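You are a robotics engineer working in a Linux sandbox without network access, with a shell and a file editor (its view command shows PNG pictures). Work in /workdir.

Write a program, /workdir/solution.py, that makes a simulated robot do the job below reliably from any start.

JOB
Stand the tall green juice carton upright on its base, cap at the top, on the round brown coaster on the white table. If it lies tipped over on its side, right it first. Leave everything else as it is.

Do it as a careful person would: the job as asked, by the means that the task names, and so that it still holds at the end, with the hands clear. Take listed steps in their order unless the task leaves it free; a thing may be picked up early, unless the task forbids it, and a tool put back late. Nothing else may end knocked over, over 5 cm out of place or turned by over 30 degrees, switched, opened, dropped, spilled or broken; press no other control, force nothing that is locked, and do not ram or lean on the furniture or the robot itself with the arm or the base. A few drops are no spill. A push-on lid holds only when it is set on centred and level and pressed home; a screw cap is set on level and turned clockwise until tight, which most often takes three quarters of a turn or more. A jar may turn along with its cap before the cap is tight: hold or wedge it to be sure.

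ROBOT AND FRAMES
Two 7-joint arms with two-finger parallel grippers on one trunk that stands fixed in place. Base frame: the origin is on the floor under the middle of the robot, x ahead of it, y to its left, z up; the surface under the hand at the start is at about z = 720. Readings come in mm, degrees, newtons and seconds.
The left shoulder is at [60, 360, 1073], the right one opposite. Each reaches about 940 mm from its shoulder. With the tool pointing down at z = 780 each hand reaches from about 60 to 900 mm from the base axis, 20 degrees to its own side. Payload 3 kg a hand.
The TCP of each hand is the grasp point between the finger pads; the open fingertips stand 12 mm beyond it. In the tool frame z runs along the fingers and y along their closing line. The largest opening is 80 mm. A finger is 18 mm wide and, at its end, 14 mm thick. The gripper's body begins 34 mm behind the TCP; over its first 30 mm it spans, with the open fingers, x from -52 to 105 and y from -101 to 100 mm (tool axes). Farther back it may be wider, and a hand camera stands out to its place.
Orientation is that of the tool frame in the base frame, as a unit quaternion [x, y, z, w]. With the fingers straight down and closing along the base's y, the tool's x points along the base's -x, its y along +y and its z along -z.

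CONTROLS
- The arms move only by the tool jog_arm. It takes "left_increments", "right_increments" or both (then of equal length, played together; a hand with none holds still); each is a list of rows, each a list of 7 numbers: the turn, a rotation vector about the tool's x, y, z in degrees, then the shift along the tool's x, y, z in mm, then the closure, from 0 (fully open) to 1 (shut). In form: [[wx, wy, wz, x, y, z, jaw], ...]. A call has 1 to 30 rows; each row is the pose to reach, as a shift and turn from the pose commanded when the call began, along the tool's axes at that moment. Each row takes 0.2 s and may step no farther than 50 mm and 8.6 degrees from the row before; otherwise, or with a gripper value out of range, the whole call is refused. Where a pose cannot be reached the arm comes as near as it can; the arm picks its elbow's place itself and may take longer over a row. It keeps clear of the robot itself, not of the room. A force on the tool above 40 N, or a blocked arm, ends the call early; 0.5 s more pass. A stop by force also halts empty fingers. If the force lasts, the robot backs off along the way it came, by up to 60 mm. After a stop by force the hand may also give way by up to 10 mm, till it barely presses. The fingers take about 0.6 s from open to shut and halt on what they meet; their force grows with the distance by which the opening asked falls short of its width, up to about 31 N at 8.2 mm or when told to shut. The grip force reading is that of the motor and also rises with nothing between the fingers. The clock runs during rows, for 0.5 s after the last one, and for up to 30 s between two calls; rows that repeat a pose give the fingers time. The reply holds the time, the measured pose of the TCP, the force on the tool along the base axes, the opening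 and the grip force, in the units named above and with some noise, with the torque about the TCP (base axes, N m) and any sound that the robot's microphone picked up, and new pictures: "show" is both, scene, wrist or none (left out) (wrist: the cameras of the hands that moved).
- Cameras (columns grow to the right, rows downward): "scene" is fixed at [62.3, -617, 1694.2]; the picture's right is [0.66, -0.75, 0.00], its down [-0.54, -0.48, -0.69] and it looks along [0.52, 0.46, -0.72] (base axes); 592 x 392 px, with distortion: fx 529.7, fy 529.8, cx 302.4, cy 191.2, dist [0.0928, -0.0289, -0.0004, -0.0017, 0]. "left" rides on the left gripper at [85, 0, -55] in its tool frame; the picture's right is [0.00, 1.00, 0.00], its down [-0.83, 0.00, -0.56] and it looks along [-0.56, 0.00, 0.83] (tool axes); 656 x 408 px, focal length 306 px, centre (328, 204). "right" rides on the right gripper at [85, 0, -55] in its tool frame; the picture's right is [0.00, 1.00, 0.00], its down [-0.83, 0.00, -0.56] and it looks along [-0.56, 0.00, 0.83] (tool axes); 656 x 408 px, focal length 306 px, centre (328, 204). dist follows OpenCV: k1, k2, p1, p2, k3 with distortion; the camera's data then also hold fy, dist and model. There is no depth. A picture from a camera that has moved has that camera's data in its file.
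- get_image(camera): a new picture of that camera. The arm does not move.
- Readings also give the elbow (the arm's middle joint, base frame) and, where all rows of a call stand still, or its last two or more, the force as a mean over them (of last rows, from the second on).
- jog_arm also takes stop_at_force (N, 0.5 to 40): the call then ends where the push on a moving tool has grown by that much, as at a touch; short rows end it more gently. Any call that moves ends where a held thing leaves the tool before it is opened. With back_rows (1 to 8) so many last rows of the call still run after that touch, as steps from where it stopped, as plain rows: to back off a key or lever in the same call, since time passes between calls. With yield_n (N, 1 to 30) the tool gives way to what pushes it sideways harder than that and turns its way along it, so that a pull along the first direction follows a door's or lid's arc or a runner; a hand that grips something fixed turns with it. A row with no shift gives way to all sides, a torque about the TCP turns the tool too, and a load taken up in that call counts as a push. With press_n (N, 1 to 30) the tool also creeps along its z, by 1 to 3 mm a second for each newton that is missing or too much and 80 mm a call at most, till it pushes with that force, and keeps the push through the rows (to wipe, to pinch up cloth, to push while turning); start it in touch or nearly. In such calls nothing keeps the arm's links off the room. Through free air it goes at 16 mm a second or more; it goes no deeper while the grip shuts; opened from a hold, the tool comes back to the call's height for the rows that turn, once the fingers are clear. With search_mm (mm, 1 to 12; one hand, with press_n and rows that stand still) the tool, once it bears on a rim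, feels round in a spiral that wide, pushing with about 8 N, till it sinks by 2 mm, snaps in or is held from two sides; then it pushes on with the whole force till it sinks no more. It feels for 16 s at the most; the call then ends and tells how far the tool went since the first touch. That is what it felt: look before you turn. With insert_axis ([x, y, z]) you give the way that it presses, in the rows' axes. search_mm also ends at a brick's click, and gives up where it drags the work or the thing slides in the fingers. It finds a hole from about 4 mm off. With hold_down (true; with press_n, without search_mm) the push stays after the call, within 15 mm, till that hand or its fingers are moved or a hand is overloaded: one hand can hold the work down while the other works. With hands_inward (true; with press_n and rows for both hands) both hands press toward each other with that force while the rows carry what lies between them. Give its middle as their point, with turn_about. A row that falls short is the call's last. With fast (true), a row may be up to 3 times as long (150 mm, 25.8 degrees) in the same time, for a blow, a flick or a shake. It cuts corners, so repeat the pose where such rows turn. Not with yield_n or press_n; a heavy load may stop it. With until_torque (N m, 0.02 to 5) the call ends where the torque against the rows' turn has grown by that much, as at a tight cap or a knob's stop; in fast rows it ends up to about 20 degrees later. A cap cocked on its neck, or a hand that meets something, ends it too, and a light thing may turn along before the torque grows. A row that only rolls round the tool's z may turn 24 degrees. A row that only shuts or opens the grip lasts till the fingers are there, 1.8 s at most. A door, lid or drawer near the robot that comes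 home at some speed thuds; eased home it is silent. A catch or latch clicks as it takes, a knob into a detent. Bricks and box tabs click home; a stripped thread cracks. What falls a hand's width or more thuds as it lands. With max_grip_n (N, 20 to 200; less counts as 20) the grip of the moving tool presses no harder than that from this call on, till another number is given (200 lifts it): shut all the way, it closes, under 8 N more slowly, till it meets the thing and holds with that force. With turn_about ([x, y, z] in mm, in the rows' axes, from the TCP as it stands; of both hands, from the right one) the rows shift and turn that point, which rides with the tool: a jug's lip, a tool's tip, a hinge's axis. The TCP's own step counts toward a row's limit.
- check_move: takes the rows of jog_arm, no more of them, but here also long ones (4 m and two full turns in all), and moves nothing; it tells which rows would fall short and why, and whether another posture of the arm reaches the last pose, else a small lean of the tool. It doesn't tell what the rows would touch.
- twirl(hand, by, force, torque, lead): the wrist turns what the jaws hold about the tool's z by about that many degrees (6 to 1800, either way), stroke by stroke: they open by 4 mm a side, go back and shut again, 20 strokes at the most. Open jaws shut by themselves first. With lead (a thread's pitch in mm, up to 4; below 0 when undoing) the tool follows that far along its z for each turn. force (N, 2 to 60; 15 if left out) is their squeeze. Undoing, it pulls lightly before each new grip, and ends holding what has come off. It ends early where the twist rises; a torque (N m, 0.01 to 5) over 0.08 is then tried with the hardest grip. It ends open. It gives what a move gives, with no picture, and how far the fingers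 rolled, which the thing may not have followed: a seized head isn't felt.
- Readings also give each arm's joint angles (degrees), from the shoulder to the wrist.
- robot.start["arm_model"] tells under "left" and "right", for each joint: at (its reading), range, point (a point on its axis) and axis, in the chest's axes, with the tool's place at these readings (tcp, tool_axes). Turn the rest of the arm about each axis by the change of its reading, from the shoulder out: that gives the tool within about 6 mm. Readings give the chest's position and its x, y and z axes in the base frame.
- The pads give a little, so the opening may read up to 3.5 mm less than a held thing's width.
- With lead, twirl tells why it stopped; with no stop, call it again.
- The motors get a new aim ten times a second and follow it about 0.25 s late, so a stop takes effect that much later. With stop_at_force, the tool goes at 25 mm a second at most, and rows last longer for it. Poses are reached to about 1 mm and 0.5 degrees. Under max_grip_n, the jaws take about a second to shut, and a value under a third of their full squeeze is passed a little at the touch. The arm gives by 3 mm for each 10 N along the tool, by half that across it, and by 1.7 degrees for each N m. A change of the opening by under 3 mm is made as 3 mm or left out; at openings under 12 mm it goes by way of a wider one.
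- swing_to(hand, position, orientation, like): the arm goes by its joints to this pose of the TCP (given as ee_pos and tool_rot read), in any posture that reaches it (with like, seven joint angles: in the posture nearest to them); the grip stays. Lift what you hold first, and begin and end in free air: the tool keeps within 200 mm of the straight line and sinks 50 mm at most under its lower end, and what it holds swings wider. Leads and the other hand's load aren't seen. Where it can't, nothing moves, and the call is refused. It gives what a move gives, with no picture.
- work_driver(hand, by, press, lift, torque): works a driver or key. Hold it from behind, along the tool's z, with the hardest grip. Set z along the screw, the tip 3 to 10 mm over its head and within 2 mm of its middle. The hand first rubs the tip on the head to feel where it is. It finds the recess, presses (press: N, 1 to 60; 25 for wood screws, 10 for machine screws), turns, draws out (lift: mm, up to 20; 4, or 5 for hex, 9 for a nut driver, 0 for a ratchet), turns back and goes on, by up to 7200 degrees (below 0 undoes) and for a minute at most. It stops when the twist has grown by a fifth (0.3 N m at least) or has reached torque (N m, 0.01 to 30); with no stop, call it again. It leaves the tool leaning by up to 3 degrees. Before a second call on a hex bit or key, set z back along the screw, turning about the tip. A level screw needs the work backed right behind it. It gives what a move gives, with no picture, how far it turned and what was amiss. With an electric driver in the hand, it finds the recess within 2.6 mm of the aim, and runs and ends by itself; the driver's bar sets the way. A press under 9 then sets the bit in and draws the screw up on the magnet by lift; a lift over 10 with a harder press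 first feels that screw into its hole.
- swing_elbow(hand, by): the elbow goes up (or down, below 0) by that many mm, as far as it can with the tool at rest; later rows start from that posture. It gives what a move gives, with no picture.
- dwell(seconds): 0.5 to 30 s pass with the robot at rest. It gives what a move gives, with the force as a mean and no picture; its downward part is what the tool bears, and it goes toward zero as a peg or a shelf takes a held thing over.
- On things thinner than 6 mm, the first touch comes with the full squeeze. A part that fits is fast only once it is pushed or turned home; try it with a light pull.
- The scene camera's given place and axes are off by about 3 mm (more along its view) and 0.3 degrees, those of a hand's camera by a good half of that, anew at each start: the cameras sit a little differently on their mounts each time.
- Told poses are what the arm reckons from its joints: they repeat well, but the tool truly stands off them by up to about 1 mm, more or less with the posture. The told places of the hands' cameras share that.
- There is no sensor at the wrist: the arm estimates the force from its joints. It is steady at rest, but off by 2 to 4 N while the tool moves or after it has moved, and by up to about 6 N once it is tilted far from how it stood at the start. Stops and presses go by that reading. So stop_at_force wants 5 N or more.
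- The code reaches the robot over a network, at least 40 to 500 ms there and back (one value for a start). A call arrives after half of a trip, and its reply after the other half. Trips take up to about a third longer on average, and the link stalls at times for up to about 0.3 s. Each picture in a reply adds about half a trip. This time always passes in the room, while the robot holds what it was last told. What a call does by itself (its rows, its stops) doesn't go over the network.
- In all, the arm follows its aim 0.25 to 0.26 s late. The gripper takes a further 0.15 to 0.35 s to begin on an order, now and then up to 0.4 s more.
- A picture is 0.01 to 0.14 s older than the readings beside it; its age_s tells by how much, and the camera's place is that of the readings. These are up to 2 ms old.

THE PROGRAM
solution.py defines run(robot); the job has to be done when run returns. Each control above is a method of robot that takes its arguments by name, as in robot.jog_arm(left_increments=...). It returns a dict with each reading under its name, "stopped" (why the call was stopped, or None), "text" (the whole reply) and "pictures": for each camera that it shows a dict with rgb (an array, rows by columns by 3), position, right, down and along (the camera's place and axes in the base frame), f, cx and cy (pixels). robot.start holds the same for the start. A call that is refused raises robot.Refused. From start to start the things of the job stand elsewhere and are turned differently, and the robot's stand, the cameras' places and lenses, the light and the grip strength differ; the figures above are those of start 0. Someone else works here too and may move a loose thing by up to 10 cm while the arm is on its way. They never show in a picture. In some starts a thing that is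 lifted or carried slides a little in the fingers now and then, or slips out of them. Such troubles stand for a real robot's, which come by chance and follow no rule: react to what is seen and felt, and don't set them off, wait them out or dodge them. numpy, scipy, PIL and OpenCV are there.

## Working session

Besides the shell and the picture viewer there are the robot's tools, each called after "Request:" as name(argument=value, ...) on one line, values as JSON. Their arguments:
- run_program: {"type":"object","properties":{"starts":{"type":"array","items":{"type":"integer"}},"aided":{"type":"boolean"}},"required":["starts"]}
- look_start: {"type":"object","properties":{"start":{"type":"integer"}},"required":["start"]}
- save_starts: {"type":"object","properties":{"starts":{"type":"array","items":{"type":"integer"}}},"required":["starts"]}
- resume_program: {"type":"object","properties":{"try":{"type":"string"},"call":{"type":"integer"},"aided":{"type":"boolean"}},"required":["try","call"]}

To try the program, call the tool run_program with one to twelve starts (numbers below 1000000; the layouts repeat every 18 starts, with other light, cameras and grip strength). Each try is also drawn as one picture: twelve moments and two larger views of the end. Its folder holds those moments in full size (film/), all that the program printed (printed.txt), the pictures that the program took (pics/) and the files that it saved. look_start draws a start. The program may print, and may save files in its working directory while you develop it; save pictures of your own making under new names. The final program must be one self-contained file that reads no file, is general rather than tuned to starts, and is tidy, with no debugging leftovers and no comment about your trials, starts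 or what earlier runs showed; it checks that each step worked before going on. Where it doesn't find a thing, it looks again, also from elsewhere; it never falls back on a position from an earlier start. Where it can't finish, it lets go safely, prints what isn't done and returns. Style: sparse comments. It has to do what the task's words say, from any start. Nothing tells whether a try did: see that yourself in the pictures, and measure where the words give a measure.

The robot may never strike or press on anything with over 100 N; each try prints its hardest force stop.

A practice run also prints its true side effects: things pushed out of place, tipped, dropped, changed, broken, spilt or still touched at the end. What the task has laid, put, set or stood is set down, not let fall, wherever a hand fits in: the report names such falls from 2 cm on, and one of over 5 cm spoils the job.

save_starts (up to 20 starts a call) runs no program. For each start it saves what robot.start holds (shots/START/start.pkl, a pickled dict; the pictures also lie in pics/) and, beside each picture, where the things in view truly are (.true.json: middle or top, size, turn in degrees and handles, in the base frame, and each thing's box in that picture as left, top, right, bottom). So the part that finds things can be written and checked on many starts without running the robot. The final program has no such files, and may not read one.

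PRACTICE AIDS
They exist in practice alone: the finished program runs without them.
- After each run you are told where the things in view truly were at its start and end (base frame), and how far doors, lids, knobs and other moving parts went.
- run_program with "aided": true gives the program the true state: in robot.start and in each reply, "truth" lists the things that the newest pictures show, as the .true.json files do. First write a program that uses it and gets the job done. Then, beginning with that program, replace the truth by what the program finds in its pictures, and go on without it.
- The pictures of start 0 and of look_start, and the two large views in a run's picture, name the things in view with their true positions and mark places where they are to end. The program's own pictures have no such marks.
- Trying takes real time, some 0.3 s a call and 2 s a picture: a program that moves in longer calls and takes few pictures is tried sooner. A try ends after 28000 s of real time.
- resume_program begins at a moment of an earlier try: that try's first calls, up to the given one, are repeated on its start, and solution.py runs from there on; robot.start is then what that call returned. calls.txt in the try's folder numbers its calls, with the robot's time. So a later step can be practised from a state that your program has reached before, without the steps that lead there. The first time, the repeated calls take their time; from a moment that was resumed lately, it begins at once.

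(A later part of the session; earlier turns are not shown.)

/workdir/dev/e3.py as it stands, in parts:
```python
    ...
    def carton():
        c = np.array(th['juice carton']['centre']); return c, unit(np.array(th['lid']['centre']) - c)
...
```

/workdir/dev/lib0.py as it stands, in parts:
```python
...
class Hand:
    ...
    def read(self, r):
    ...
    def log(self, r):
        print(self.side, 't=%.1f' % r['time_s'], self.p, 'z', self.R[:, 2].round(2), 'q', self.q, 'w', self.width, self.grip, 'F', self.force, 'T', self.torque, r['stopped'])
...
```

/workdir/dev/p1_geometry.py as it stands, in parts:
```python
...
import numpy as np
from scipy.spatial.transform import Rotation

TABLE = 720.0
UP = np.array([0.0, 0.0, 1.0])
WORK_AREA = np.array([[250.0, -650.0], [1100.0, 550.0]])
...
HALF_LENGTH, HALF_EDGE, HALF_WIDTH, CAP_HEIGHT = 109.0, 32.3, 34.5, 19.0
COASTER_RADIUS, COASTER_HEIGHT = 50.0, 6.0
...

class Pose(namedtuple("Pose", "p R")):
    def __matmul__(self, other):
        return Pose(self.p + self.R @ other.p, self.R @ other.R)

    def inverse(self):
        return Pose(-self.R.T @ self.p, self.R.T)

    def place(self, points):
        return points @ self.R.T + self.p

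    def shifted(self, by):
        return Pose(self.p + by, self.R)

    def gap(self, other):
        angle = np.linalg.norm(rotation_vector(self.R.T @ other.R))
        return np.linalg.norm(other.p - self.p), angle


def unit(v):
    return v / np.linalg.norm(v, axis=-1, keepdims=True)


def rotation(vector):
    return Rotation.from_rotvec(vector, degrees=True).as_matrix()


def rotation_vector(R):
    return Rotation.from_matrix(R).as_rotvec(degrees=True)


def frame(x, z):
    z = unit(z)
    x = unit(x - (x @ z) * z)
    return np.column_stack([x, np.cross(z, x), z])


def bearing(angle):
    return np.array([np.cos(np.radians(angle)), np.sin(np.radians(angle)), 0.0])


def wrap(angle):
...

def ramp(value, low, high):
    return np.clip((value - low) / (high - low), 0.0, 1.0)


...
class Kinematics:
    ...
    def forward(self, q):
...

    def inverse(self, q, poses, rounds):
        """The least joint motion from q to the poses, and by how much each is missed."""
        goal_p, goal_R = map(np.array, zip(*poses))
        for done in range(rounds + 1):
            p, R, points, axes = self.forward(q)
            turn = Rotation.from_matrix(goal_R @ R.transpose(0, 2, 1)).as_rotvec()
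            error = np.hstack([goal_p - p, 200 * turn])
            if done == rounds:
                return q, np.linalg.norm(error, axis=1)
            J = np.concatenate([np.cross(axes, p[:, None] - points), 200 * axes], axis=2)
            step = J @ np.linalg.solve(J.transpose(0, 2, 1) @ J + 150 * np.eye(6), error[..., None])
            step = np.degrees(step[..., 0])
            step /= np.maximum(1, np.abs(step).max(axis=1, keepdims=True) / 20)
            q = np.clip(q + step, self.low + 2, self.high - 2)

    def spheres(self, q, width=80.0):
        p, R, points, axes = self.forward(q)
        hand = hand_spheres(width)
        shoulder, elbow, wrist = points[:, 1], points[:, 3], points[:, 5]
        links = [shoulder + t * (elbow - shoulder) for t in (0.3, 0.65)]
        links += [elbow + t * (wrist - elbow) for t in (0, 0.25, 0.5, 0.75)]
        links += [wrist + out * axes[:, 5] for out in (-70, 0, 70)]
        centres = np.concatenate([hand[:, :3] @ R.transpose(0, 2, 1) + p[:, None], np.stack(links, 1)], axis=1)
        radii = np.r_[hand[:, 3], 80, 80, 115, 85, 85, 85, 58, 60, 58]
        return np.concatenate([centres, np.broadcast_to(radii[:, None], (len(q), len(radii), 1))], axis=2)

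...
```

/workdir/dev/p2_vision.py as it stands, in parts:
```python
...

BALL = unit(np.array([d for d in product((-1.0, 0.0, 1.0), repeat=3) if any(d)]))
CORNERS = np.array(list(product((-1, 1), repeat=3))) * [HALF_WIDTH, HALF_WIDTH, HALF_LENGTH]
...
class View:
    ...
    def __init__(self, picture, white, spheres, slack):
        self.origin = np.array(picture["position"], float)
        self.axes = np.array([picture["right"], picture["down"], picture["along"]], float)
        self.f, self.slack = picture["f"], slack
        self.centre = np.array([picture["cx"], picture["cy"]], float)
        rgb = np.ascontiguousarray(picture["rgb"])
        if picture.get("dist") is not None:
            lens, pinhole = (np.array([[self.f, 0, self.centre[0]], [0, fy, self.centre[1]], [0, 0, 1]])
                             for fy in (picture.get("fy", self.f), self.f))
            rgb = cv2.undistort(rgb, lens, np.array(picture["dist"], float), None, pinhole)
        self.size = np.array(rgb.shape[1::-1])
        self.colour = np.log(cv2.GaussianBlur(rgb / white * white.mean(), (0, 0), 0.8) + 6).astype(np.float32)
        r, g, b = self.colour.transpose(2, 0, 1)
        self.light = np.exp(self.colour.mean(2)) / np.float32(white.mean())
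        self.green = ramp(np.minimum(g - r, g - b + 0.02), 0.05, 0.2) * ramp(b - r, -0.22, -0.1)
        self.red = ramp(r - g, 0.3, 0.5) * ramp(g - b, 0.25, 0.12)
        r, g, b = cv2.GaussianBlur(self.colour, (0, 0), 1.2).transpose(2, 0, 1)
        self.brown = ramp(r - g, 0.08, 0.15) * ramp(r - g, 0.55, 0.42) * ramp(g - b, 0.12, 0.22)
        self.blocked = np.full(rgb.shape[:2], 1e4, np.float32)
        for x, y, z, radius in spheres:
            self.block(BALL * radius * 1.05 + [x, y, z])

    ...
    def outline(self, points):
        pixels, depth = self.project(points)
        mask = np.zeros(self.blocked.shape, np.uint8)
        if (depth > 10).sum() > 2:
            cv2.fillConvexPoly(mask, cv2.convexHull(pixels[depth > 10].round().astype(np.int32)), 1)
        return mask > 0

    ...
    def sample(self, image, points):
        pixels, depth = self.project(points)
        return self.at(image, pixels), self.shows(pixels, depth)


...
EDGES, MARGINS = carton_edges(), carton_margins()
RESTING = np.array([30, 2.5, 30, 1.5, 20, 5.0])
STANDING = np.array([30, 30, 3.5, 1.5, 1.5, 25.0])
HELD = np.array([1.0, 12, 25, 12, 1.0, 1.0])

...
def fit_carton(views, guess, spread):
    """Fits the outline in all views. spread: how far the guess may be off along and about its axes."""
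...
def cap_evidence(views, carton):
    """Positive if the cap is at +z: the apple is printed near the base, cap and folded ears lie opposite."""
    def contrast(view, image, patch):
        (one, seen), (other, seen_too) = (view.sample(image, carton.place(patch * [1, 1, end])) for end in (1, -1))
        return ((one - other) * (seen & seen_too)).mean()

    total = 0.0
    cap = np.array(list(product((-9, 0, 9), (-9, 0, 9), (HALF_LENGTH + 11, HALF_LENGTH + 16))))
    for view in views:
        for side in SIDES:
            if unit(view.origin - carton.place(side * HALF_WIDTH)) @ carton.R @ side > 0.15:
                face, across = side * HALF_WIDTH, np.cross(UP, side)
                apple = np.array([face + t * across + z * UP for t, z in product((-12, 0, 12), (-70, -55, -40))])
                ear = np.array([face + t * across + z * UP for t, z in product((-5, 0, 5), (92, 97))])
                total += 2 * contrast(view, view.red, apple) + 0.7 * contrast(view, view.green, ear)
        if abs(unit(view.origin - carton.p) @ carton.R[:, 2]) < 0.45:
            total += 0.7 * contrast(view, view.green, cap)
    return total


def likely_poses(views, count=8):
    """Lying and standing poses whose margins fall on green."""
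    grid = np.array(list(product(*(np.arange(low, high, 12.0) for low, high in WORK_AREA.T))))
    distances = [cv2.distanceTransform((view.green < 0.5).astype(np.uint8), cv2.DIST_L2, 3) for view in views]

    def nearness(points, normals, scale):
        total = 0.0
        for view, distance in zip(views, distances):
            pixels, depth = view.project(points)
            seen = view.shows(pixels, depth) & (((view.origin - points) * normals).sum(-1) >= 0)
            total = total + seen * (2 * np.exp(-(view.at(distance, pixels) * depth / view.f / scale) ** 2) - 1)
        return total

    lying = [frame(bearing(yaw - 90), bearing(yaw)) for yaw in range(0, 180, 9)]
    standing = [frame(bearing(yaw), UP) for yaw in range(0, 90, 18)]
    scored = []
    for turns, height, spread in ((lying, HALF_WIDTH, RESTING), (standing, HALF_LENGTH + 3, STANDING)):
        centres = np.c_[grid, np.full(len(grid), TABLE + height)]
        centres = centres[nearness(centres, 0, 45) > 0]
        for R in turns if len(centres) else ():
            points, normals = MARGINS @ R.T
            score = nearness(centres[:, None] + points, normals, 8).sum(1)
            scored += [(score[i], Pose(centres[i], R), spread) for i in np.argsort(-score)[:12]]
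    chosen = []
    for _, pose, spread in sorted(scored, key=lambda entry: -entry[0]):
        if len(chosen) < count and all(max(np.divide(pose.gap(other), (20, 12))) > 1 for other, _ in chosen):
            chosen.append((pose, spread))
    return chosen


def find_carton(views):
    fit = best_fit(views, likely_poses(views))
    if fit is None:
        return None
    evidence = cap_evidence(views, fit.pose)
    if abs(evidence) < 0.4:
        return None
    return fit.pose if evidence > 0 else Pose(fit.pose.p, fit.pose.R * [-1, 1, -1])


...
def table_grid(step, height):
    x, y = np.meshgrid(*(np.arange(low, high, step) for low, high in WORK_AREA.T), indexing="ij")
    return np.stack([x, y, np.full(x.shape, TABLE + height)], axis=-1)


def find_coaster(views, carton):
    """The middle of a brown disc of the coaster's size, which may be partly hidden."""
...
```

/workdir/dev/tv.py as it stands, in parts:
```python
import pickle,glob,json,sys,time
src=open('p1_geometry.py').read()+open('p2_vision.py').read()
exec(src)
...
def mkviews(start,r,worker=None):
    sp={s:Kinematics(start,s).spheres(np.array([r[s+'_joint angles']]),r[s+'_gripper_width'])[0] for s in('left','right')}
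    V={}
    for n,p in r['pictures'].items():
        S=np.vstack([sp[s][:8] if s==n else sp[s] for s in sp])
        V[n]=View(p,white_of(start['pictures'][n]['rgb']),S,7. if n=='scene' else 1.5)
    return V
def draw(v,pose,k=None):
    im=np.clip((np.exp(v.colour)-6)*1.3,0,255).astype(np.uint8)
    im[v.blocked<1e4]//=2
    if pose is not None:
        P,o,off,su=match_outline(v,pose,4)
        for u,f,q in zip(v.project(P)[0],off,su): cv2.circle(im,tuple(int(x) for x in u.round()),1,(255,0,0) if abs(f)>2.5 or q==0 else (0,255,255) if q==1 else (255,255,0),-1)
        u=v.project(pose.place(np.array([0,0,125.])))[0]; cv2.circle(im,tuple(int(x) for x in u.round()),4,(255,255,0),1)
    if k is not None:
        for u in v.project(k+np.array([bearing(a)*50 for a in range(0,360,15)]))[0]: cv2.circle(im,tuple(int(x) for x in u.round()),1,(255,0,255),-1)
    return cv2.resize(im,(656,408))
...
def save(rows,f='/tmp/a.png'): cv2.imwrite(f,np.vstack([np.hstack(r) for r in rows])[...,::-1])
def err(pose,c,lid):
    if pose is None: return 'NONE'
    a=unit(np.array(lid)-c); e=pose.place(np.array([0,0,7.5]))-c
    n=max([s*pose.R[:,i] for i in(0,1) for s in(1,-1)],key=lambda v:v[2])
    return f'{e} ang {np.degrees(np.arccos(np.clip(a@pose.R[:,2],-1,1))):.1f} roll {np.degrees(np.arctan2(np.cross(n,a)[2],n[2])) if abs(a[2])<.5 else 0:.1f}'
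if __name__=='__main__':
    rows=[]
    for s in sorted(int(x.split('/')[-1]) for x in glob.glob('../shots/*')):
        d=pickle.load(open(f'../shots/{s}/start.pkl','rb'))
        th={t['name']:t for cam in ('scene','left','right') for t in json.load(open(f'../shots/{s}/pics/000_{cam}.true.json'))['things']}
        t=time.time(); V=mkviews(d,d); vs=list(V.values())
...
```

View /tmp/a.png

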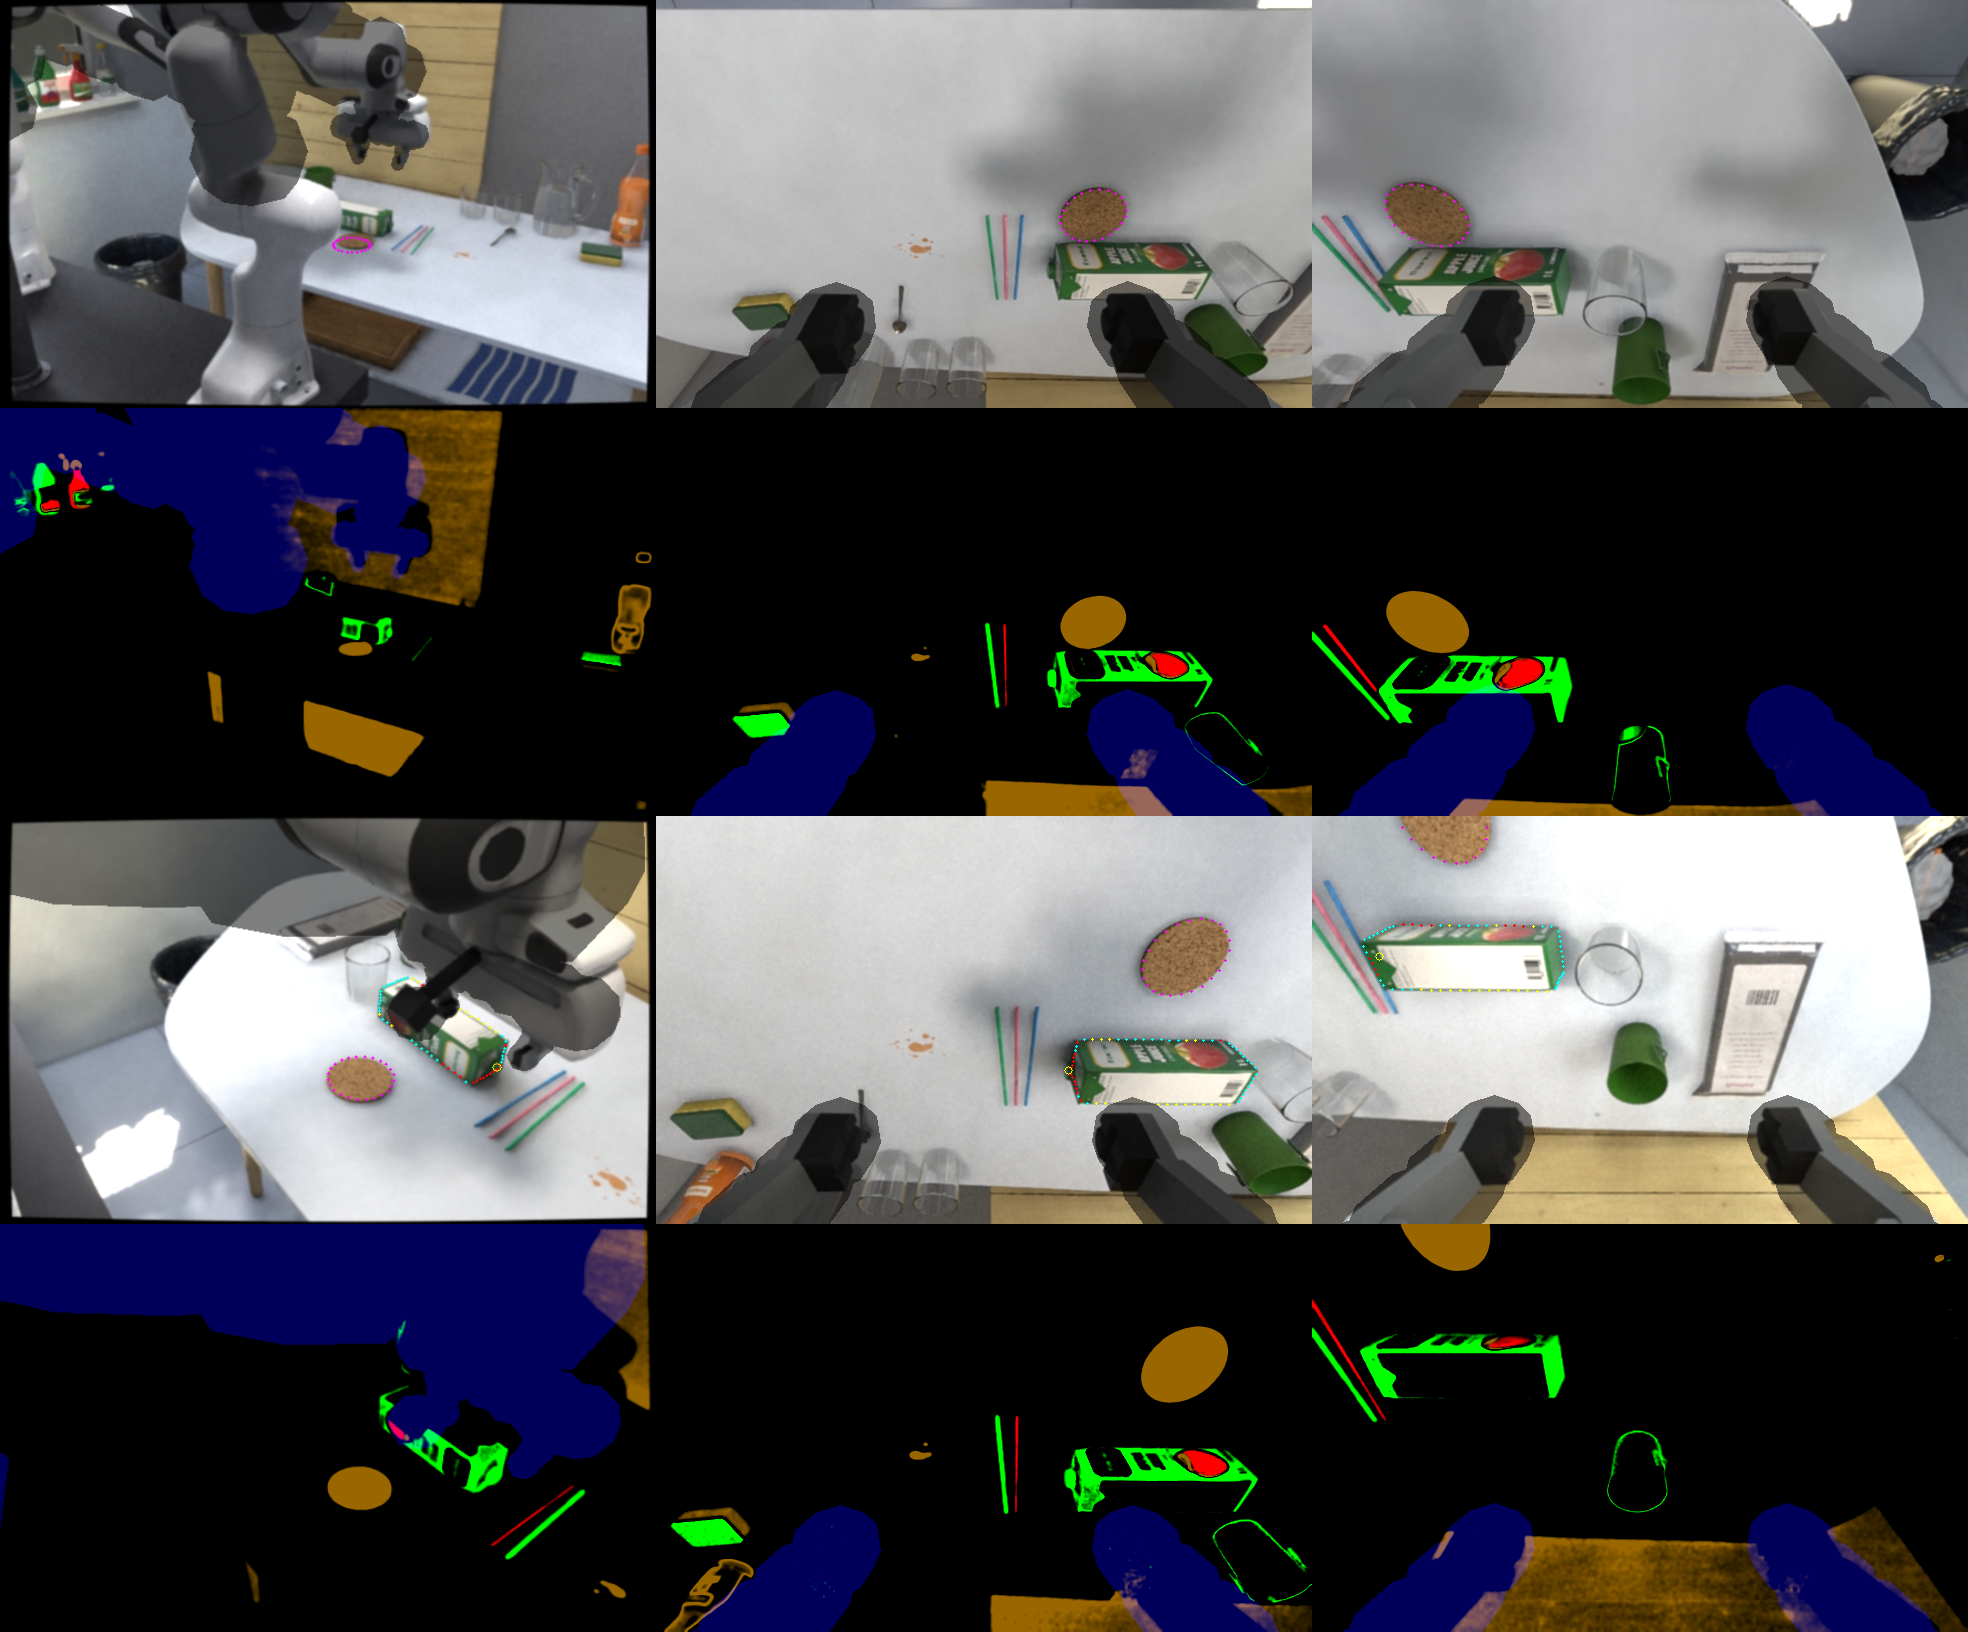

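```bash
cd /workdir/dev; python3 - <<'E'
s=open('p1_geometry.py').read()
s=s.replace("links = [shoulder + t * (elbow - shoulder) for t in (0.3, 0.65)]","links = [shoulder - 150 * UP] + [shoulder + t * (elbow - shoulder) for t in (0, 0.3, 0.65)]")
s=s.replace("np.r_[hand[:, 3], 80, 80, 115,","np.r_[hand[:, 3], 100, 120, 80, 80, 115,")
open('p1_geometry.py','w').write(s)
E
python3 tv.py | grep -E '^(9|14|17) '
cat > tl.py <<'E'
from tv import *
rows=[]
want=[tuple(a.split(':')) for a in sys.argv[1:] if ':' in a]
tags=[a for a in sys.argv[1:] if ':' not in a]
for f in sorted(glob.glob('../runs/00[34]_*/log.pkl')):
    L=pickle.load(open(f,'rb')); start=L[0][1]; th={}; name=f.split('/')[2]
    for tag,r in L:
        for t in r.get('truth',[]):
            if 'centre' in t: th[t['name']]=t
        if tag not in tags and (name[-1],tag) not in want: continue
        if not r.get('pictures'): continue
        V=mkviews(start,r); vs=list(V.values())
        c=np.array(th['juice carton']['centre']); lid=np.array(th['lid']['centre']); a=unit(lid-c)
        tool=Pose(np.array(r['right_ee_pos']),Rotation.from_quat(r['right_tool_rot']).as_matrix())
        if tag in('start','above','near','around','lost'):
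            pose=find_carton(vs); g=Pose(c-7.5*a+[4,-5,0],rotation([0,0,3])@frame(UP,a)); fit=fit_carton(vs,g,RESTING)
        elif tag in ('end','back'):
            pose=find_carton(vs); g=Pose(c-7.5*a+[4,-5,0],frame(-tool.R[:,2],a)); fit=fit_carton(vs,g,STANDING)
        else:
            pose=None; g=Pose(c-7.5*a,frame(-tool.R[:,2],a))@Pose(np.array([3,0,6.]),rotation([0,4,0])); fit=fit_carton(vs,g,np.array([12,1,25,1,12,1.]))
        k=find_coaster(vs,fit.pose)
        print(name,tag,'find',err(pose,c,lid),'| fit',err(fit.pose,c,lid),fit[1:],round(cap_evidence(vs,fit.pose),1),'k',None if k is None else (k-th['coaster']['centre'])[:2])
        if (name[-1],tag) in want: rows+=[[draw(v,fit.pose,k) for v in vs]]
if rows: save(rows)
E
python3 tl.py above near around
```

```text
9 [-0.5 -2.1 -3.6] ang 1.8 roll -2.7 (93, 32) -1.8 coaster [1. 1.] 1.7s
14 [-1.9 -0.3  2.3] ang 0.5 roll 0.3 (101, 29) -4.7 coaster [1. 0.] 1.7s
17 [ 0.2 -5.6  0.1] ang 1.2 roll -3.7 (101, 24) -3.1 coaster [ 1. -2.] 1.5s
003_start0 above find [-0.8 -0.4  2. ] ang 0.5 roll -3.1 | fit [1.3 0.  1.6] ang 1.1 roll -0.8 (89, 11) 3.2 k [0. 1.]
003_start0 near find [-0.5  1.2  1. ] ang 0.2 roll -3.0 | fit [0.8 1.6 0.6] ang 0.2 roll -1.6 (58, 9) 1.3 k [-2.  1.]
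003_start0 around find NONE | fit [ 1.7  1.4 -0.9] ang 0.9 roll -1.3 (39, 5) 0.0 k [-2.  1.]
003_start7 above find [0.1 1.1 3. ] ang 0.6 roll 0.0 | fit [1.  1.1 3.8] ang 0.5 roll 0.7 (88, 6) 2.8 k [0. 0.]
003_start7 near find [0.3 3.4 2.4] ang 0.4 roll 0.5 | fit [1.1 3.5 2.9] ang 0.5 roll 1.4 (60, 4) 1.4 k [0. 0.]
003_start7 around find NONE | fit [1.7 3.  1. ] ang 1.0 roll 1.1 (39, 5) 0.0 k [0. 0.]
003_start9 above find [ 1.  -1.4  0.4] ang 1.2 roll -3.1 | fit [ 1.7 -1.1  1.6] ang 2.2 roll -2.9 (79, 16) 2.8 k [-1. -1.]
003_start9 near find [ 0.2  1.  -1.2] ang 0.9 roll -4.1 | fit [1.8 1.2 1.7] ang 0.5 roll -0.8 (53, 15) 1.0 k [-1. -1.]
003_start9 around find NONE | fit [2.3 1.7 1. ] ang 0.8 roll 0.7 (34, 12) 0.0 k [-1. -1.]
004_start1 above find [-1.4 -0.4  3.9] ang 0.7 roll -0.7 | fit [-0.2 -0.5  5. ] ang 0.5 roll 0.4 (91, 6) 3.1 k [-1.  0.]
004_start1 near find [-1.2  1.3  3. ] ang 0.3 roll 0.7 | fit [0.1 1.9 3.6] ang 0.6 roll 1.9 (57, 9) 1.3 k [-1.  0.]
004_start1 around find NONE | fit [0.6 0.8 1.8] ang 0.9 roll 1.5 (35, 4) 0.0 k [-1.  0.]
004_start2 above find [ 1.7 -3.7  1.6] ang 0.3 roll -0.5 | fit [ 2.7 -3.2  1.5] ang 0.7 roll 0.8 (85, 15) 3.4 k [ 1. -2.]
004_start2 near find [1.7 0.7 0.8] ang 0.5 roll -1.3 | fit [2.1 0.8 0.6] ang 0.7 roll -0.9 (54, 14) 1.6 k [ 1. -2.]
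004_start2 around find NONE | fit [ 4.2 -1.3  0. ] ang 2.7 roll 2.3 (33, 8) 0.0 k [ 1. -2.]
004_start3 above find [-2.7  1.6  3.9] ang 0.7 roll -0.0 | fit [-1.4  1.6  5. ] ang 0.4 roll 0.8 (89, 6) 3.0 k [-1.  2.]
004_start3 near find [-2.4  4.6  3. ] ang 0.8 roll 0.9 | fit [-1.   4.9  3.5] ang 1.1 roll 2.4 (61, 3) 1.6 k [-1.  2.]
004_start3 around find NONE | fit [-0.5  4.6  2.6] ang 1.3 roll 2.4 (38, 3) 0.0 k [1. 2.]
004_start4 above find [-3.2  0.7  3.1] ang 0.9 roll -2.6 | fit [-0.1  0.8  4.4] ang 1.0 roll 0.5 (76, 37) 2.8 k [-2.  2.]
004_start4 near find [-3.   2.5  2.4] ang 0.4 roll -4.0 | fit [-1.1  2.5  2.6] ang 0.7 roll -2.9 (57, 13) 1.4 k [-2.  0.]
004_start4 around find NONE | fit [0.8 0.9 2.1] ang 1.2 roll -0.1 (33, 12) 0.0 k [-2.  0.]
004_start5 above find [ 0.3 -1.5  2.3] ang 0.8 roll -2.8 | fit [ 3.3 -2.3  5.6] ang 0.6 roll 1.5 (67, 45) 3.1 k [1. 0.]
004_start5 near find [0.7 4.5 3.1] ang 0.0 roll -2.7 | fit [1.8 4.6 3.9] ang 0.2 roll -1.9 (46, 39) 1.5 k [-1.  0.]
004_start5 around find NONE | fit [2.7 4.2 2.4] ang 1.3 roll -1.7 (31, 11) 0.0 k [-3.  2.]
004_start5 above find [  3.6 -11.7  -4.9] ang 0.8 roll 1.6 | fit [ 4.2 -0.5  0.9] ang 7.0 roll -0.3 (63, 42) 1.9 k [1. 0.]
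004_start5 near find [ 2.6 -0.4 -4. ] ang 0.3 roll -0.8 | fit [ 3.4 -2.  -6.4] ang 0.5 roll 0.6 (53, 7) 1.2 k [-1.  0.]
004_start5 around find NONE | fit [ 3.1  0.7 -2.9] ang 0.6 roll -1.0 (32, 6) 0.0 k [-1.  2.]
004_start6 above find [-2.  -0.1  1.4] ang 0.6 roll -0.3 | fit [ 0.  -0.3  1.5] ang 0.9 roll 1.3 (83, 15) 3.3 k [-2.  2.]
004_start6 near find [-2.1  1.9  0.6] ang 0.5 roll -1.0 | fit [-0.6  1.4  0.3] ang 0.5 roll 0.2 (56, 7) 1.9 k [-2.  2.]
004_start6 around find NONE | fit [ 0.3  1.1 -0.8] ang 1.0 roll 0.6 (36, 4) 0.0 k [-2.  2.]
004_start6 above find [-0.1 -1.3  0.6] ang 0.9 roll -1.4 | fit [ 2.  -0.4 -2.4] ang 8.2 roll 3.3 (59, 44) 1.4 k [-2.  2.]
004_start6 near find [ 0.9 -4.7 -6.2] ang 0.2 roll 6.6 | fit [ 1.8 -6.  -9.5] ang 0.6 roll 5.4 (58, 6) 1.0 k [-2.  2.]
004_start6 around find NONE | fit [ 1.2 -4.2 -6.8] ang 1.0 roll 3.9 (37, 4) 0.0 k [-2.  2.]
004_start7 above find [0.2 1.  3.1] ang 0.3 roll 0.3 | fit [0.8 0.4 4.3] ang 0.2 roll 0.7 (85, 11) 2.8 k [0. 0.]
004_start7 near find [0.4 3.5 2.3] ang 0.4 roll 0.7 | fit [1.3 3.7 2.9] ang 0.3 roll 1.7 (62, 3) 1.1 k [2. 0.]
004_start7 around find NONE | fit [1.7 3.3 1.2] ang 1.0 roll 0.8 (39, 3) 0.0 k [2. 0.]
004_start8 above find [ 2.2 -0.7  3.2] ang 0.2 roll 0.5 | fit [ 2.4 -0.4  4.2] ang 0.4 roll 0.6 (81, 18) 3.2 k [ 2. -1.]
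004_start8 near find [ 2.  -2.1  2. ] ang 0.4 roll 0.0 | fit [ 2.4 -1.8  2.5] ang 0.5 roll 0.3 (54, 11) 1.5 k [ 0. -3.]
004_start8 around find NONE | fit [ 3.  -2.2  0.9] ang 1.2 roll 0.7 (35, 3) 0.0 k [ 0. -3.]
```

```bash
cd /workdir/dev; python3 tl.py lifted spot yawed half up hover down back end lost 1:half 2:hover 3:end 8:lost | grep -E '^004_start[12378]' | cut -c10- | sed 's/find NONE | //'
```

```text
1 lifted fit [-0.3  0.  -0.2] ang 0.5 roll 0.4 (39, 6) 0.2 k [-1. -2.]
1 spot fit [-0.4  0.8 -0. ] ang 0.9 roll 0.1 (35, 6) 0.0 k [1. 0.]
1 yawed fit [-0.7  3.5 -1.6] ang 1.2 roll 0.0 (37, 4) 0.0 k [3. 0.]
1 half fit [-1.4  4.1  3.4] ang 0.9 roll 0.0 (35, 9) 0.0 k [1. 0.]
1 up fit [0.  0.1 5.5] ang 1.1 roll 0.0 (59, 12) 0.7 k [1. 0.]
1 hover fit [-0.6  0.4  5.8] ang 0.7 roll 0.0 (62, 11) 0.7 k [ 1. -2.]
1 down fit [-0.4  0.5  5.6] ang 0.6 roll 0.0 (57, 15) 0.7 k [1. 0.]
1 back find [ 1.8 -3.6  1.1] ang 0.1 roll 0.0 | fit [ 1.9 -3.8  3.3] ang 0.2 roll 0.0 (77, 13) 0.7 k [1. 0.]
1 end find [ 1.7 -3.7  2.1] ang 0.8 roll 0.0 | fit [ 2.6 -5.3  2.4] ang 0.2 roll 0.0 (68, 14) 0.7 k [1. 0.]
2 lifted fit [ 0.7 -4.3 -6.2] ang 0.7 roll -0.3 (28, 15) -0.2 k [ 1. -2.]
2 spot fit [ 0.8 -4.6 -6.2] ang 0.4 roll -0.0 (29, 8) 0.0 k [1. 0.]
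2 yawed fit [ 0.3 -3.1 -6.2] ang 0.1 roll -0.3 (47, 3) 0.0 k [1. 0.]
2 half fit [ 0.1 -0.6 -0.6] ang 3.5 roll 0.0 (51, 19) 0.7 k [1. 0.]
2 up fit [-2.6  4.8  3.7] ang 0.1 roll 0.0 (46, 11) 0.7 k [1. 0.]
2 hover fit [-3.3  5.3  6.9] ang 0.2 roll 0.0 (50, 24) 0.7 k [1. 0.]
2 down fit [-3.3  5.3  7. ] ang 0.3 roll 0.0 (47, 25) 0.7 k [1. 0.]
2 back find [-1.9  1.3  0.5] ang 0.4 roll 0.0 | fit [-2.   1.6  1.2] ang 0.4 roll 0.0 (77, 22) 0.7 k [1. 0.]
2 end find [-2.3  1.8  5.4] ang 0.1 roll 0.0 | fit [-2.4  2.   5.9] ang 0.1 roll 0.0 (65, 21) 0.7 k [1. 0.]
3 lifted fit [-0.7  0.8 -2.9] ang 0.3 roll 0.2 (31, 16) 0.0 k [-1.  2.]
3 spot fit [-0.9 -0.  -3.1] ang 0.6 roll -0.0 (34, 10) 0.0 k None
3 yawed fit [-0.8  3.2 -3.4] ang 0.8 roll -0.1 (29, 6) 0.0 k None
3 half fit [-0.1  1.2 -3.7] ang 2.8 roll 0.0 (28, 35) 0.0 k [1. 2.]
3 up fit [-1.1  3.2  1.8] ang 0.9 roll 0.0 (49, 12) 0.7 k [1. 2.]
3 hover fit [-1.3  3.9  2.6] ang 0.2 roll 0.0 (48, 16) 0.7 k [1. 2.]
3 down fit [-1.5  4.2  2.2] ang 0.4 roll 0.0 (48, 17) 0.7 k [1. 2.]
3 back find [ 10.6 -14.6  -4.9] ang 0.5 roll 0.0 | fit [0.2 2.  1.1] ang 0.3 roll 0.0 (69, 28) 0.7 k [1. 2.]
3 end find [0.2 2.6 1.9] ang 0.3 roll 0.0 | fit [0.1 2.8 2.3] ang 0.3 roll 0.0 (59, 24) 0.7 k [1. 2.]
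7 lifted fit [ 0.3  1.8 -1.4] ang 0.2 roll -0.1 (39, 4) 0.0 k [2. 0.]
7 spot fit [ 0.2  1.6 -1.6] ang 0.3 roll 0.3 (42, 5) 0.2 k [0. 0.]
7 yawed fit [-1.6  5.3 -1.2] ang 0.4 roll 0.3 (35, 9) 0.0 k [2. 0.]
7 half fit [-5.2 15.2 12.5] ang 0.3 roll 0.0 (23, 24) 0.2 k [2. 0.]
7 up fit [-1.3  4.3  2.8] ang 0.7 roll 0.0 (35, 15) 0.8 k [2. 0.]
7 hover fit [-1.   3.2  6.3] ang 0.3 roll 0.0 (57, 17) 0.7 k [2. 0.]
7 down fit [-1.3  3.7  6.4] ang 0.5 roll 0.0 (51, 22) 0.7 k [2. 2.]
7 back find [ 1.9 -1.4 -0.4] ang 0.2 roll 0.0 | fit [ 1.9 -1.5  3.6] ang 0.3 roll 0.0 (78, 12) 0.7 k [2. 2.]
7 end find [ 2.1 -2.   3.1] ang 0.6 roll 0.0 | fit [ 2.  -2.1  3.4] ang 0.7 roll 0.0 (78, 7) 0.7 k [2. 2.]
8 lifted fit [ 0.8 -5.3 -3.7] ang 0.2 roll 0.1 (34, 7) 0.0 k [ 0. -3.]
8 spot fit [ 0.3 -3.3  0.1] ang 0.4 roll -2.0 (53, 2) 0.9 k [ 2. -1.]
8 lost find [ 2.3 -4.3 -0.5] ang 0.1 roll 0.0 | fit [ 3.3 -5.  -1.7] ang 0.3 roll 1.1 (77, 17) 2.8 k [ 2. -1.]
```

View /tmp/a.png

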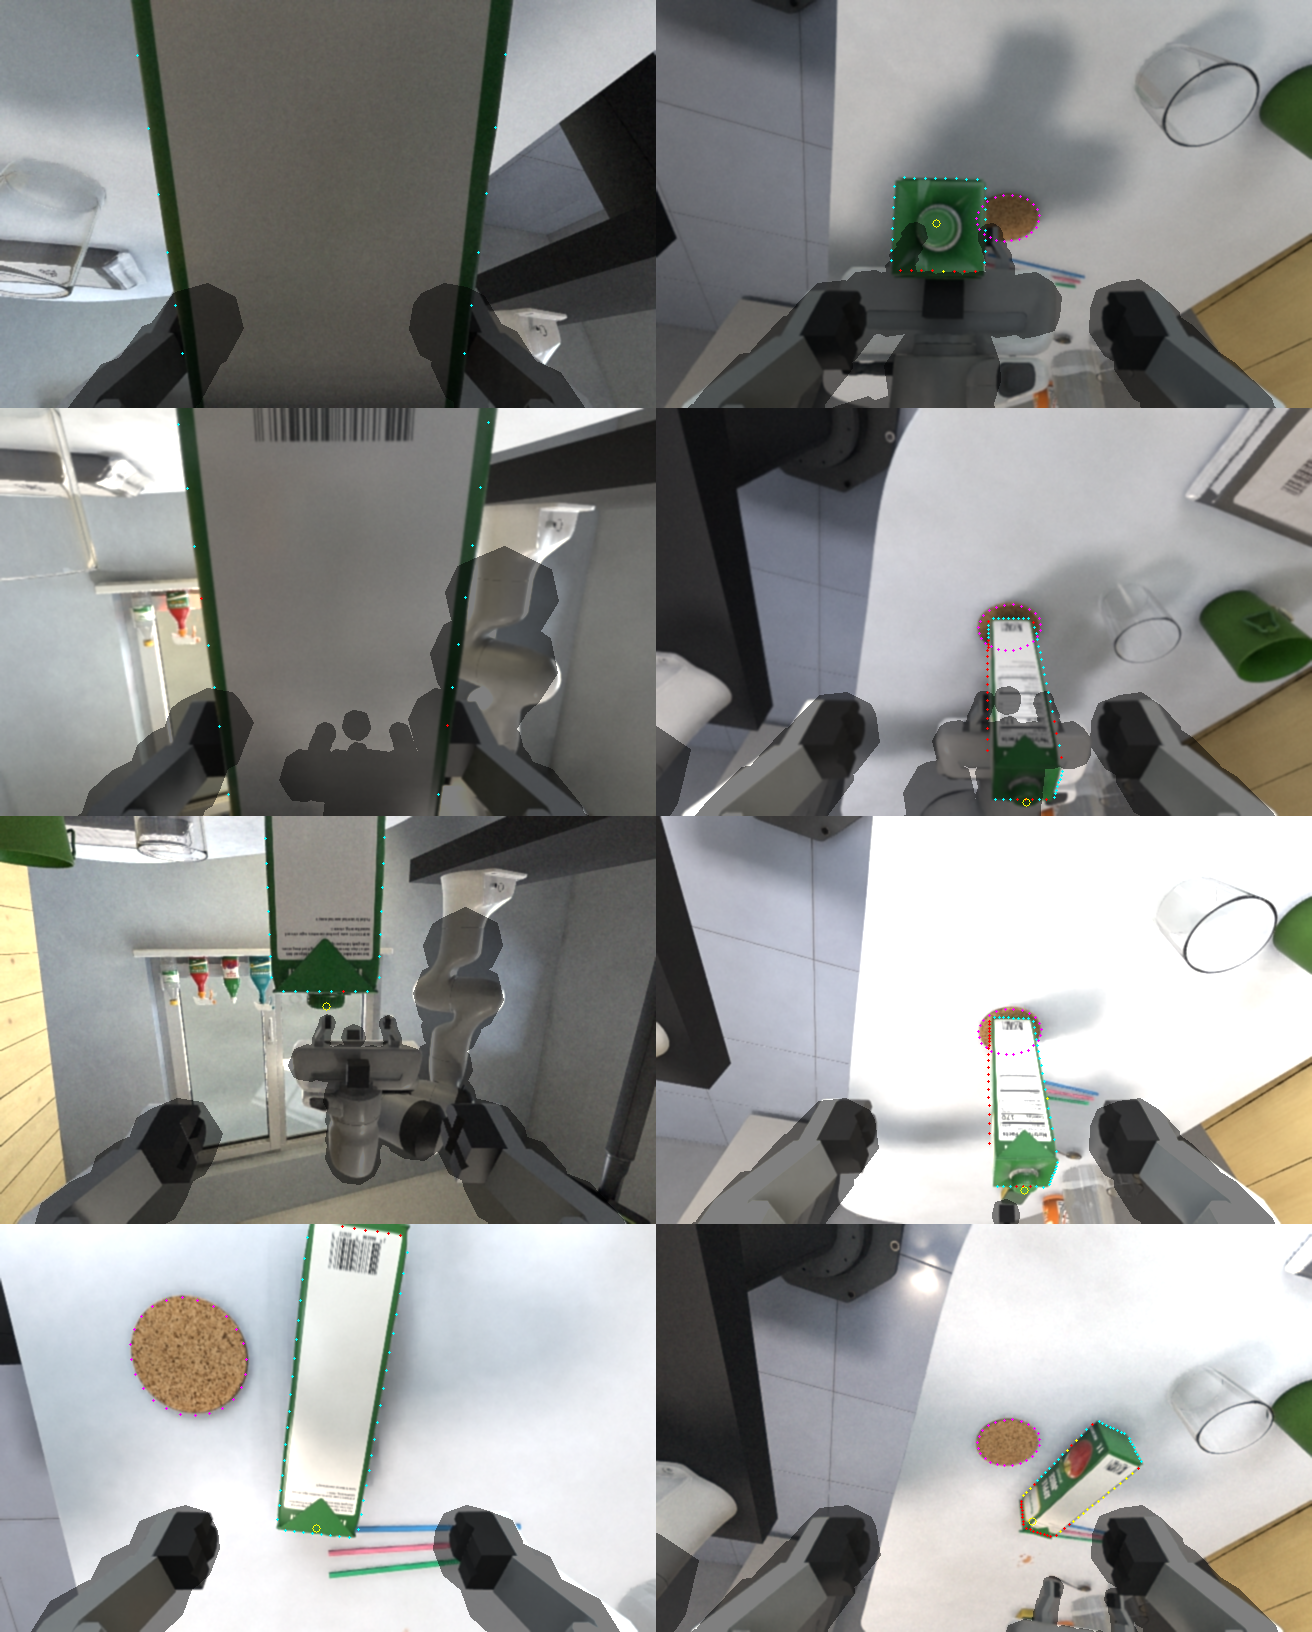

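```bash
cd /workdir/dev; python3 - <<'E'
s=open('p1_geometry.py').read()
old=s[s.index('class Pose'):s.index('def ramp')]
new='''class Pose(namedtuple("Pose", "p R")):
    """A position and a rotation matrix, or equally shaped arrays of them."""

    def __matmul__(self, other):
        return Pose(self.p + (self.R @ other.p[..., None])[..., 0], self.R @ other.R)

    def inverse(self):
        return Pose(-self.R.T @ self.p, self.R.T)

    def place(self, points):
        return points @ np.swapaxes(self.R, -1, -2) + self.p[..., None, :]

    def shifted(self, by):
        return Pose(self.p + by, self.R)

    def gap(self, other):
        angle = np.linalg.norm(rotation_vector(self.R.T @ other.R))
        return np.array([np.linalg.norm(other.p - self.p), angle])


def stacked(poses):
    return Pose(*map(np.array, zip(*poses)))


def listed(poses):
    return [Pose(p, R) for p, R in zip(*poses)]


def unit(v):
    return v / np.linalg.norm(v, axis=-1, keepdims=True)


def rotation(vector):
    return Rotation.from_rotvec(vector, degrees=True).as_matrix()


def rotation_vector(R):
    return Rotation.from_matrix(R).as_rotvec(degrees=True)


def frame(x, z):
    y = unit(np.cross(z, x))
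    return np.stack([np.cross(y, unit(z)), y, unit(z)], axis=-1)


def bearing(angle):
    angle = np.radians(angle)
    return np.stack([np.cos(angle), np.sin(angle), 0 * angle], axis=-1)


def heading_of(pose):
    return np.degrees(np.arctan2(pose.R[0, 1], -pose.R[1, 1]))


def between(start, end, steps, yaw=0.0):
    """Even steps to the end pose, of whose turn the given part is made about the vertical."""
    shares = np.arange(1, steps + 1)[:, None] / steps
    rest = rotation_vector(start.R.T @ rotation(-yaw * UP) @ end.R)
    return listed((start.p + shares * (end.p - start.p), rotation(shares * yaw * UP) @ start.R @ rotation(shares * rest)))


def ways_round(start, end, steps):
    """The two ways to a pose: turning left and turning right about the vertical."""
    yaw = (heading_of(end) - heading_of(start)) % 360
    return [between(start, end, steps, way) for way in (yaw, yaw - 360)]


'''
s=s.replace(old,new)
old=s[s.index('    def inverse(self, q'):s.index('            if done == rounds')]
new='''    def inverse(self, q, goals, rounds):
        """The least joint motion from q to the goals, and by how much each is missed."""
        for done in range(rounds + 1):
            p, R, points, axes = self.forward(q)
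            turn = Rotation.from_matrix(goals.R @ R.transpose(0, 2, 1)).as_rotvec()
            error = np.hstack([goals.p - p, 200 * turn])
'''
s=s.replace(old,new)
open('p1_geometry.py','w').write(s)

s=open('p2_vision.py').read()
s=s.replace("RESTING = np.array([30, 2.5, 30, 1.5, 20, 5.0])","RESTING = np.array([2.5, 30, 30, 20, 1.5, 5.0])")
s=s.replace("HELD = np.array([1.0, 12, 25, 12, 1.0, 1.0])","HELD = np.array([12, 1.0, 25, 1.0, 12, 1.0])")
s=s.replace("lying = [frame(bearing(yaw - 90), bearing(yaw)) for","lying = [frame(UP, bearing(yaw)) for")
s=s.replace("pose.R * [-1, 1, -1]","pose.R * [1, -1, -1]")
s=s.replace("carton.place(side * HALF_WIDTH))","carton.p - carton.R @ side * HALF_WIDTH)")
s=s.rstrip()+'''


class Clutter:
    """Distances to the other things on the table, which fill what every picture shows as busy."""

    STEP, LAYERS = 10.0, 26

    def __init__(self, views, carton, coaster):
        grid = np.stack([table_grid(self.STEP, layer * self.STEP) for layer in range(self.LAYERS)], axis=2)
        votes, free = np.zeros(grid.shape[:3], int), np.zeros(grid.shape[:3], bool)
        for view in views:
            hidden = view.outline(carton.place(CORNERS * 1.2))
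            known = hidden | view.outline(coaster + bearing(np.arange(0, 360, 20)) * (COASTER_RADIUS + 12))
            detail = cv2.GaussianBlur(view.colour, (0, 0), 1.0) - cv2.GaussianBlur(view.colour, (0, 0), 2.5)
            edges = (np.abs(detail.mean(2)) > 0.018) & ~known & (view.blocked == FAR)
            size = int(80 * view.f / np.linalg.norm(view.origin - carton.p)) | 1
            disc = cv2.getStructuringElement(cv2.MORPH_ELLIPSE, (size, size))
            busy, seen = view.sample(cv2.morphologyEx(edges.astype(np.uint8), cv2.MORPH_CLOSE, disc) > 0, grid)
            seen &= ~view.sample(hidden, grid)[0]
            votes += seen & busy
            free |= seen & ~busy
        needed = np.where(grid[..., 2] < TABLE + 100, 1, 2)
        self.taken = np.logical_and.accumulate((votes >= needed) & ~free, axis=2)
        self.distance = ndimage.distance_transform_edt(~self.taken) * self.STEP

    def room(self, points):
        cells = np.round((points - [*WORK_AREA[0], TABLE]) / self.STEP).astype(int)
        inside = np.clip(cells, 0, np.array(self.distance.shape) - 1)
        return self.distance[tuple(np.moveaxis(inside, -1, 0))] + np.linalg.norm(cells - inside, axis=-1) * self.STEP
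'''
s=s.replace("np.full(rgb.shape[:2], 1e4, np.float32)","np.full(rgb.shape[:2], FAR, np.float32)").replace("BALL = unit","FAR = 1e4\nBALL = unit")
open('p2_vision.py','w').write(s)
s=open('p1_geometry.py').read()
s=s.replace("from scipy.spatial","from scipy import ndimage\nfrom scipy.spatial")
open('p1_geometry.py','w').write(s)
t=open('tv.py').read()
t=t.replace("pose.place(np.array([0,0,125.]))","(pose.p+125*pose.R[:,2])").replace("pose.place(np.array([0,0,7.5]))","pose.p+7.5*pose.R[:,2]")
open('tv.py','w').write(t)
E
cat > tc.py <<'E'
from tv import *
def hmap(cl,th=(),extra=()):
    h=cl.taken.sum(2); im=cv2.applyColorMap(np.clip(h*12,0,255).astype(np.uint8),cv2.COLORMAP_JET)[...,::-1].copy(); im[h==0]=0
    im=cv2.resize(im,None,fx=4,fy=4,interpolation=cv2.INTER_NEAREST)
    P=lambda c:(int((c[1]-WORK_AREA[0,1])*.4+2),int((c[0]-WORK_AREA[0,0])*.4+2))
    for n,t in dict(th).items():
        if 'centre' in t: cv2.circle(im,P(t['centre']),3,(255,255,255),-1); cv2.putText(im,n[:7],P(t['centre']),0,.4,(255,255,255))
    for pts,col in extra: cv2.polylines(im,[np.array([P(p) for p in pts])],False,col,1)
    return im
if __name__=='__main__':
    ims=[]
    for s in (0,1,3,4,6,9,11,13,14,15,16,17):
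        d=pickle.load(open(f'../shots/{s}/start.pkl','rb'))
        th={t['name']:t for cam in ('scene','left','right') for t in json.load(open(f'../shots/{s}/pics/000_{cam}.true.json'))['things']}
        vs=list(mkviews(d,d).values()); pose=find_carton(vs); k=find_coaster(vs,pose); t=time.time()
        cl=Clutter(vs,pose,k); print(s,round(time.time()-t,2),d['left_ee_pos'],d['right_ee_pos'])
        ims.append(hmap(cl,th))
    save([ims[i:i+4] for i in range(0,12,4)])
E
python3 tc.py
```

```text
0 0.37 [541.3, 204.7, 1054.6] [580.9, -280.3, 1078.1]
1 0.33 [558.0, 114.4, 1072.4] [518.2, -347.5, 981.2]
3 0.35 [407.5, 52.5, 1051.8] [535.0, -348.6, 1043.1]
4 0.39 [561.7, 199.5, 1027.6] [517.9, -334.6, 978.0]
6 0.36 [622.9, 111.6, 994.5] [540.6, -294.0, 1000.7]
9 0.34 [481.7, 57.5, 981.2] [500.1, -416.4, 1014.8]
11 0.34 [536.0, 151.8, 1043.5] [500.3, -397.9, 1035.4]
13 0.33 [584.7, 252.5, 1021.4] [503.1, -239.7, 1043.6]
14 0.34 [519.4, 95.4, 989.1] [473.7, -349.7, 1053.8]
15 0.39 [635.5, 101.9, 1082.1] [489.0, -363.8, 1021.8]
16 0.41 [582.5, 169.2, 1081.7] [570.7, -352.0, 1054.4]
17 0.39 [662.0, 199.5, 1060.2] [463.9, -252.2, 976.6]
```

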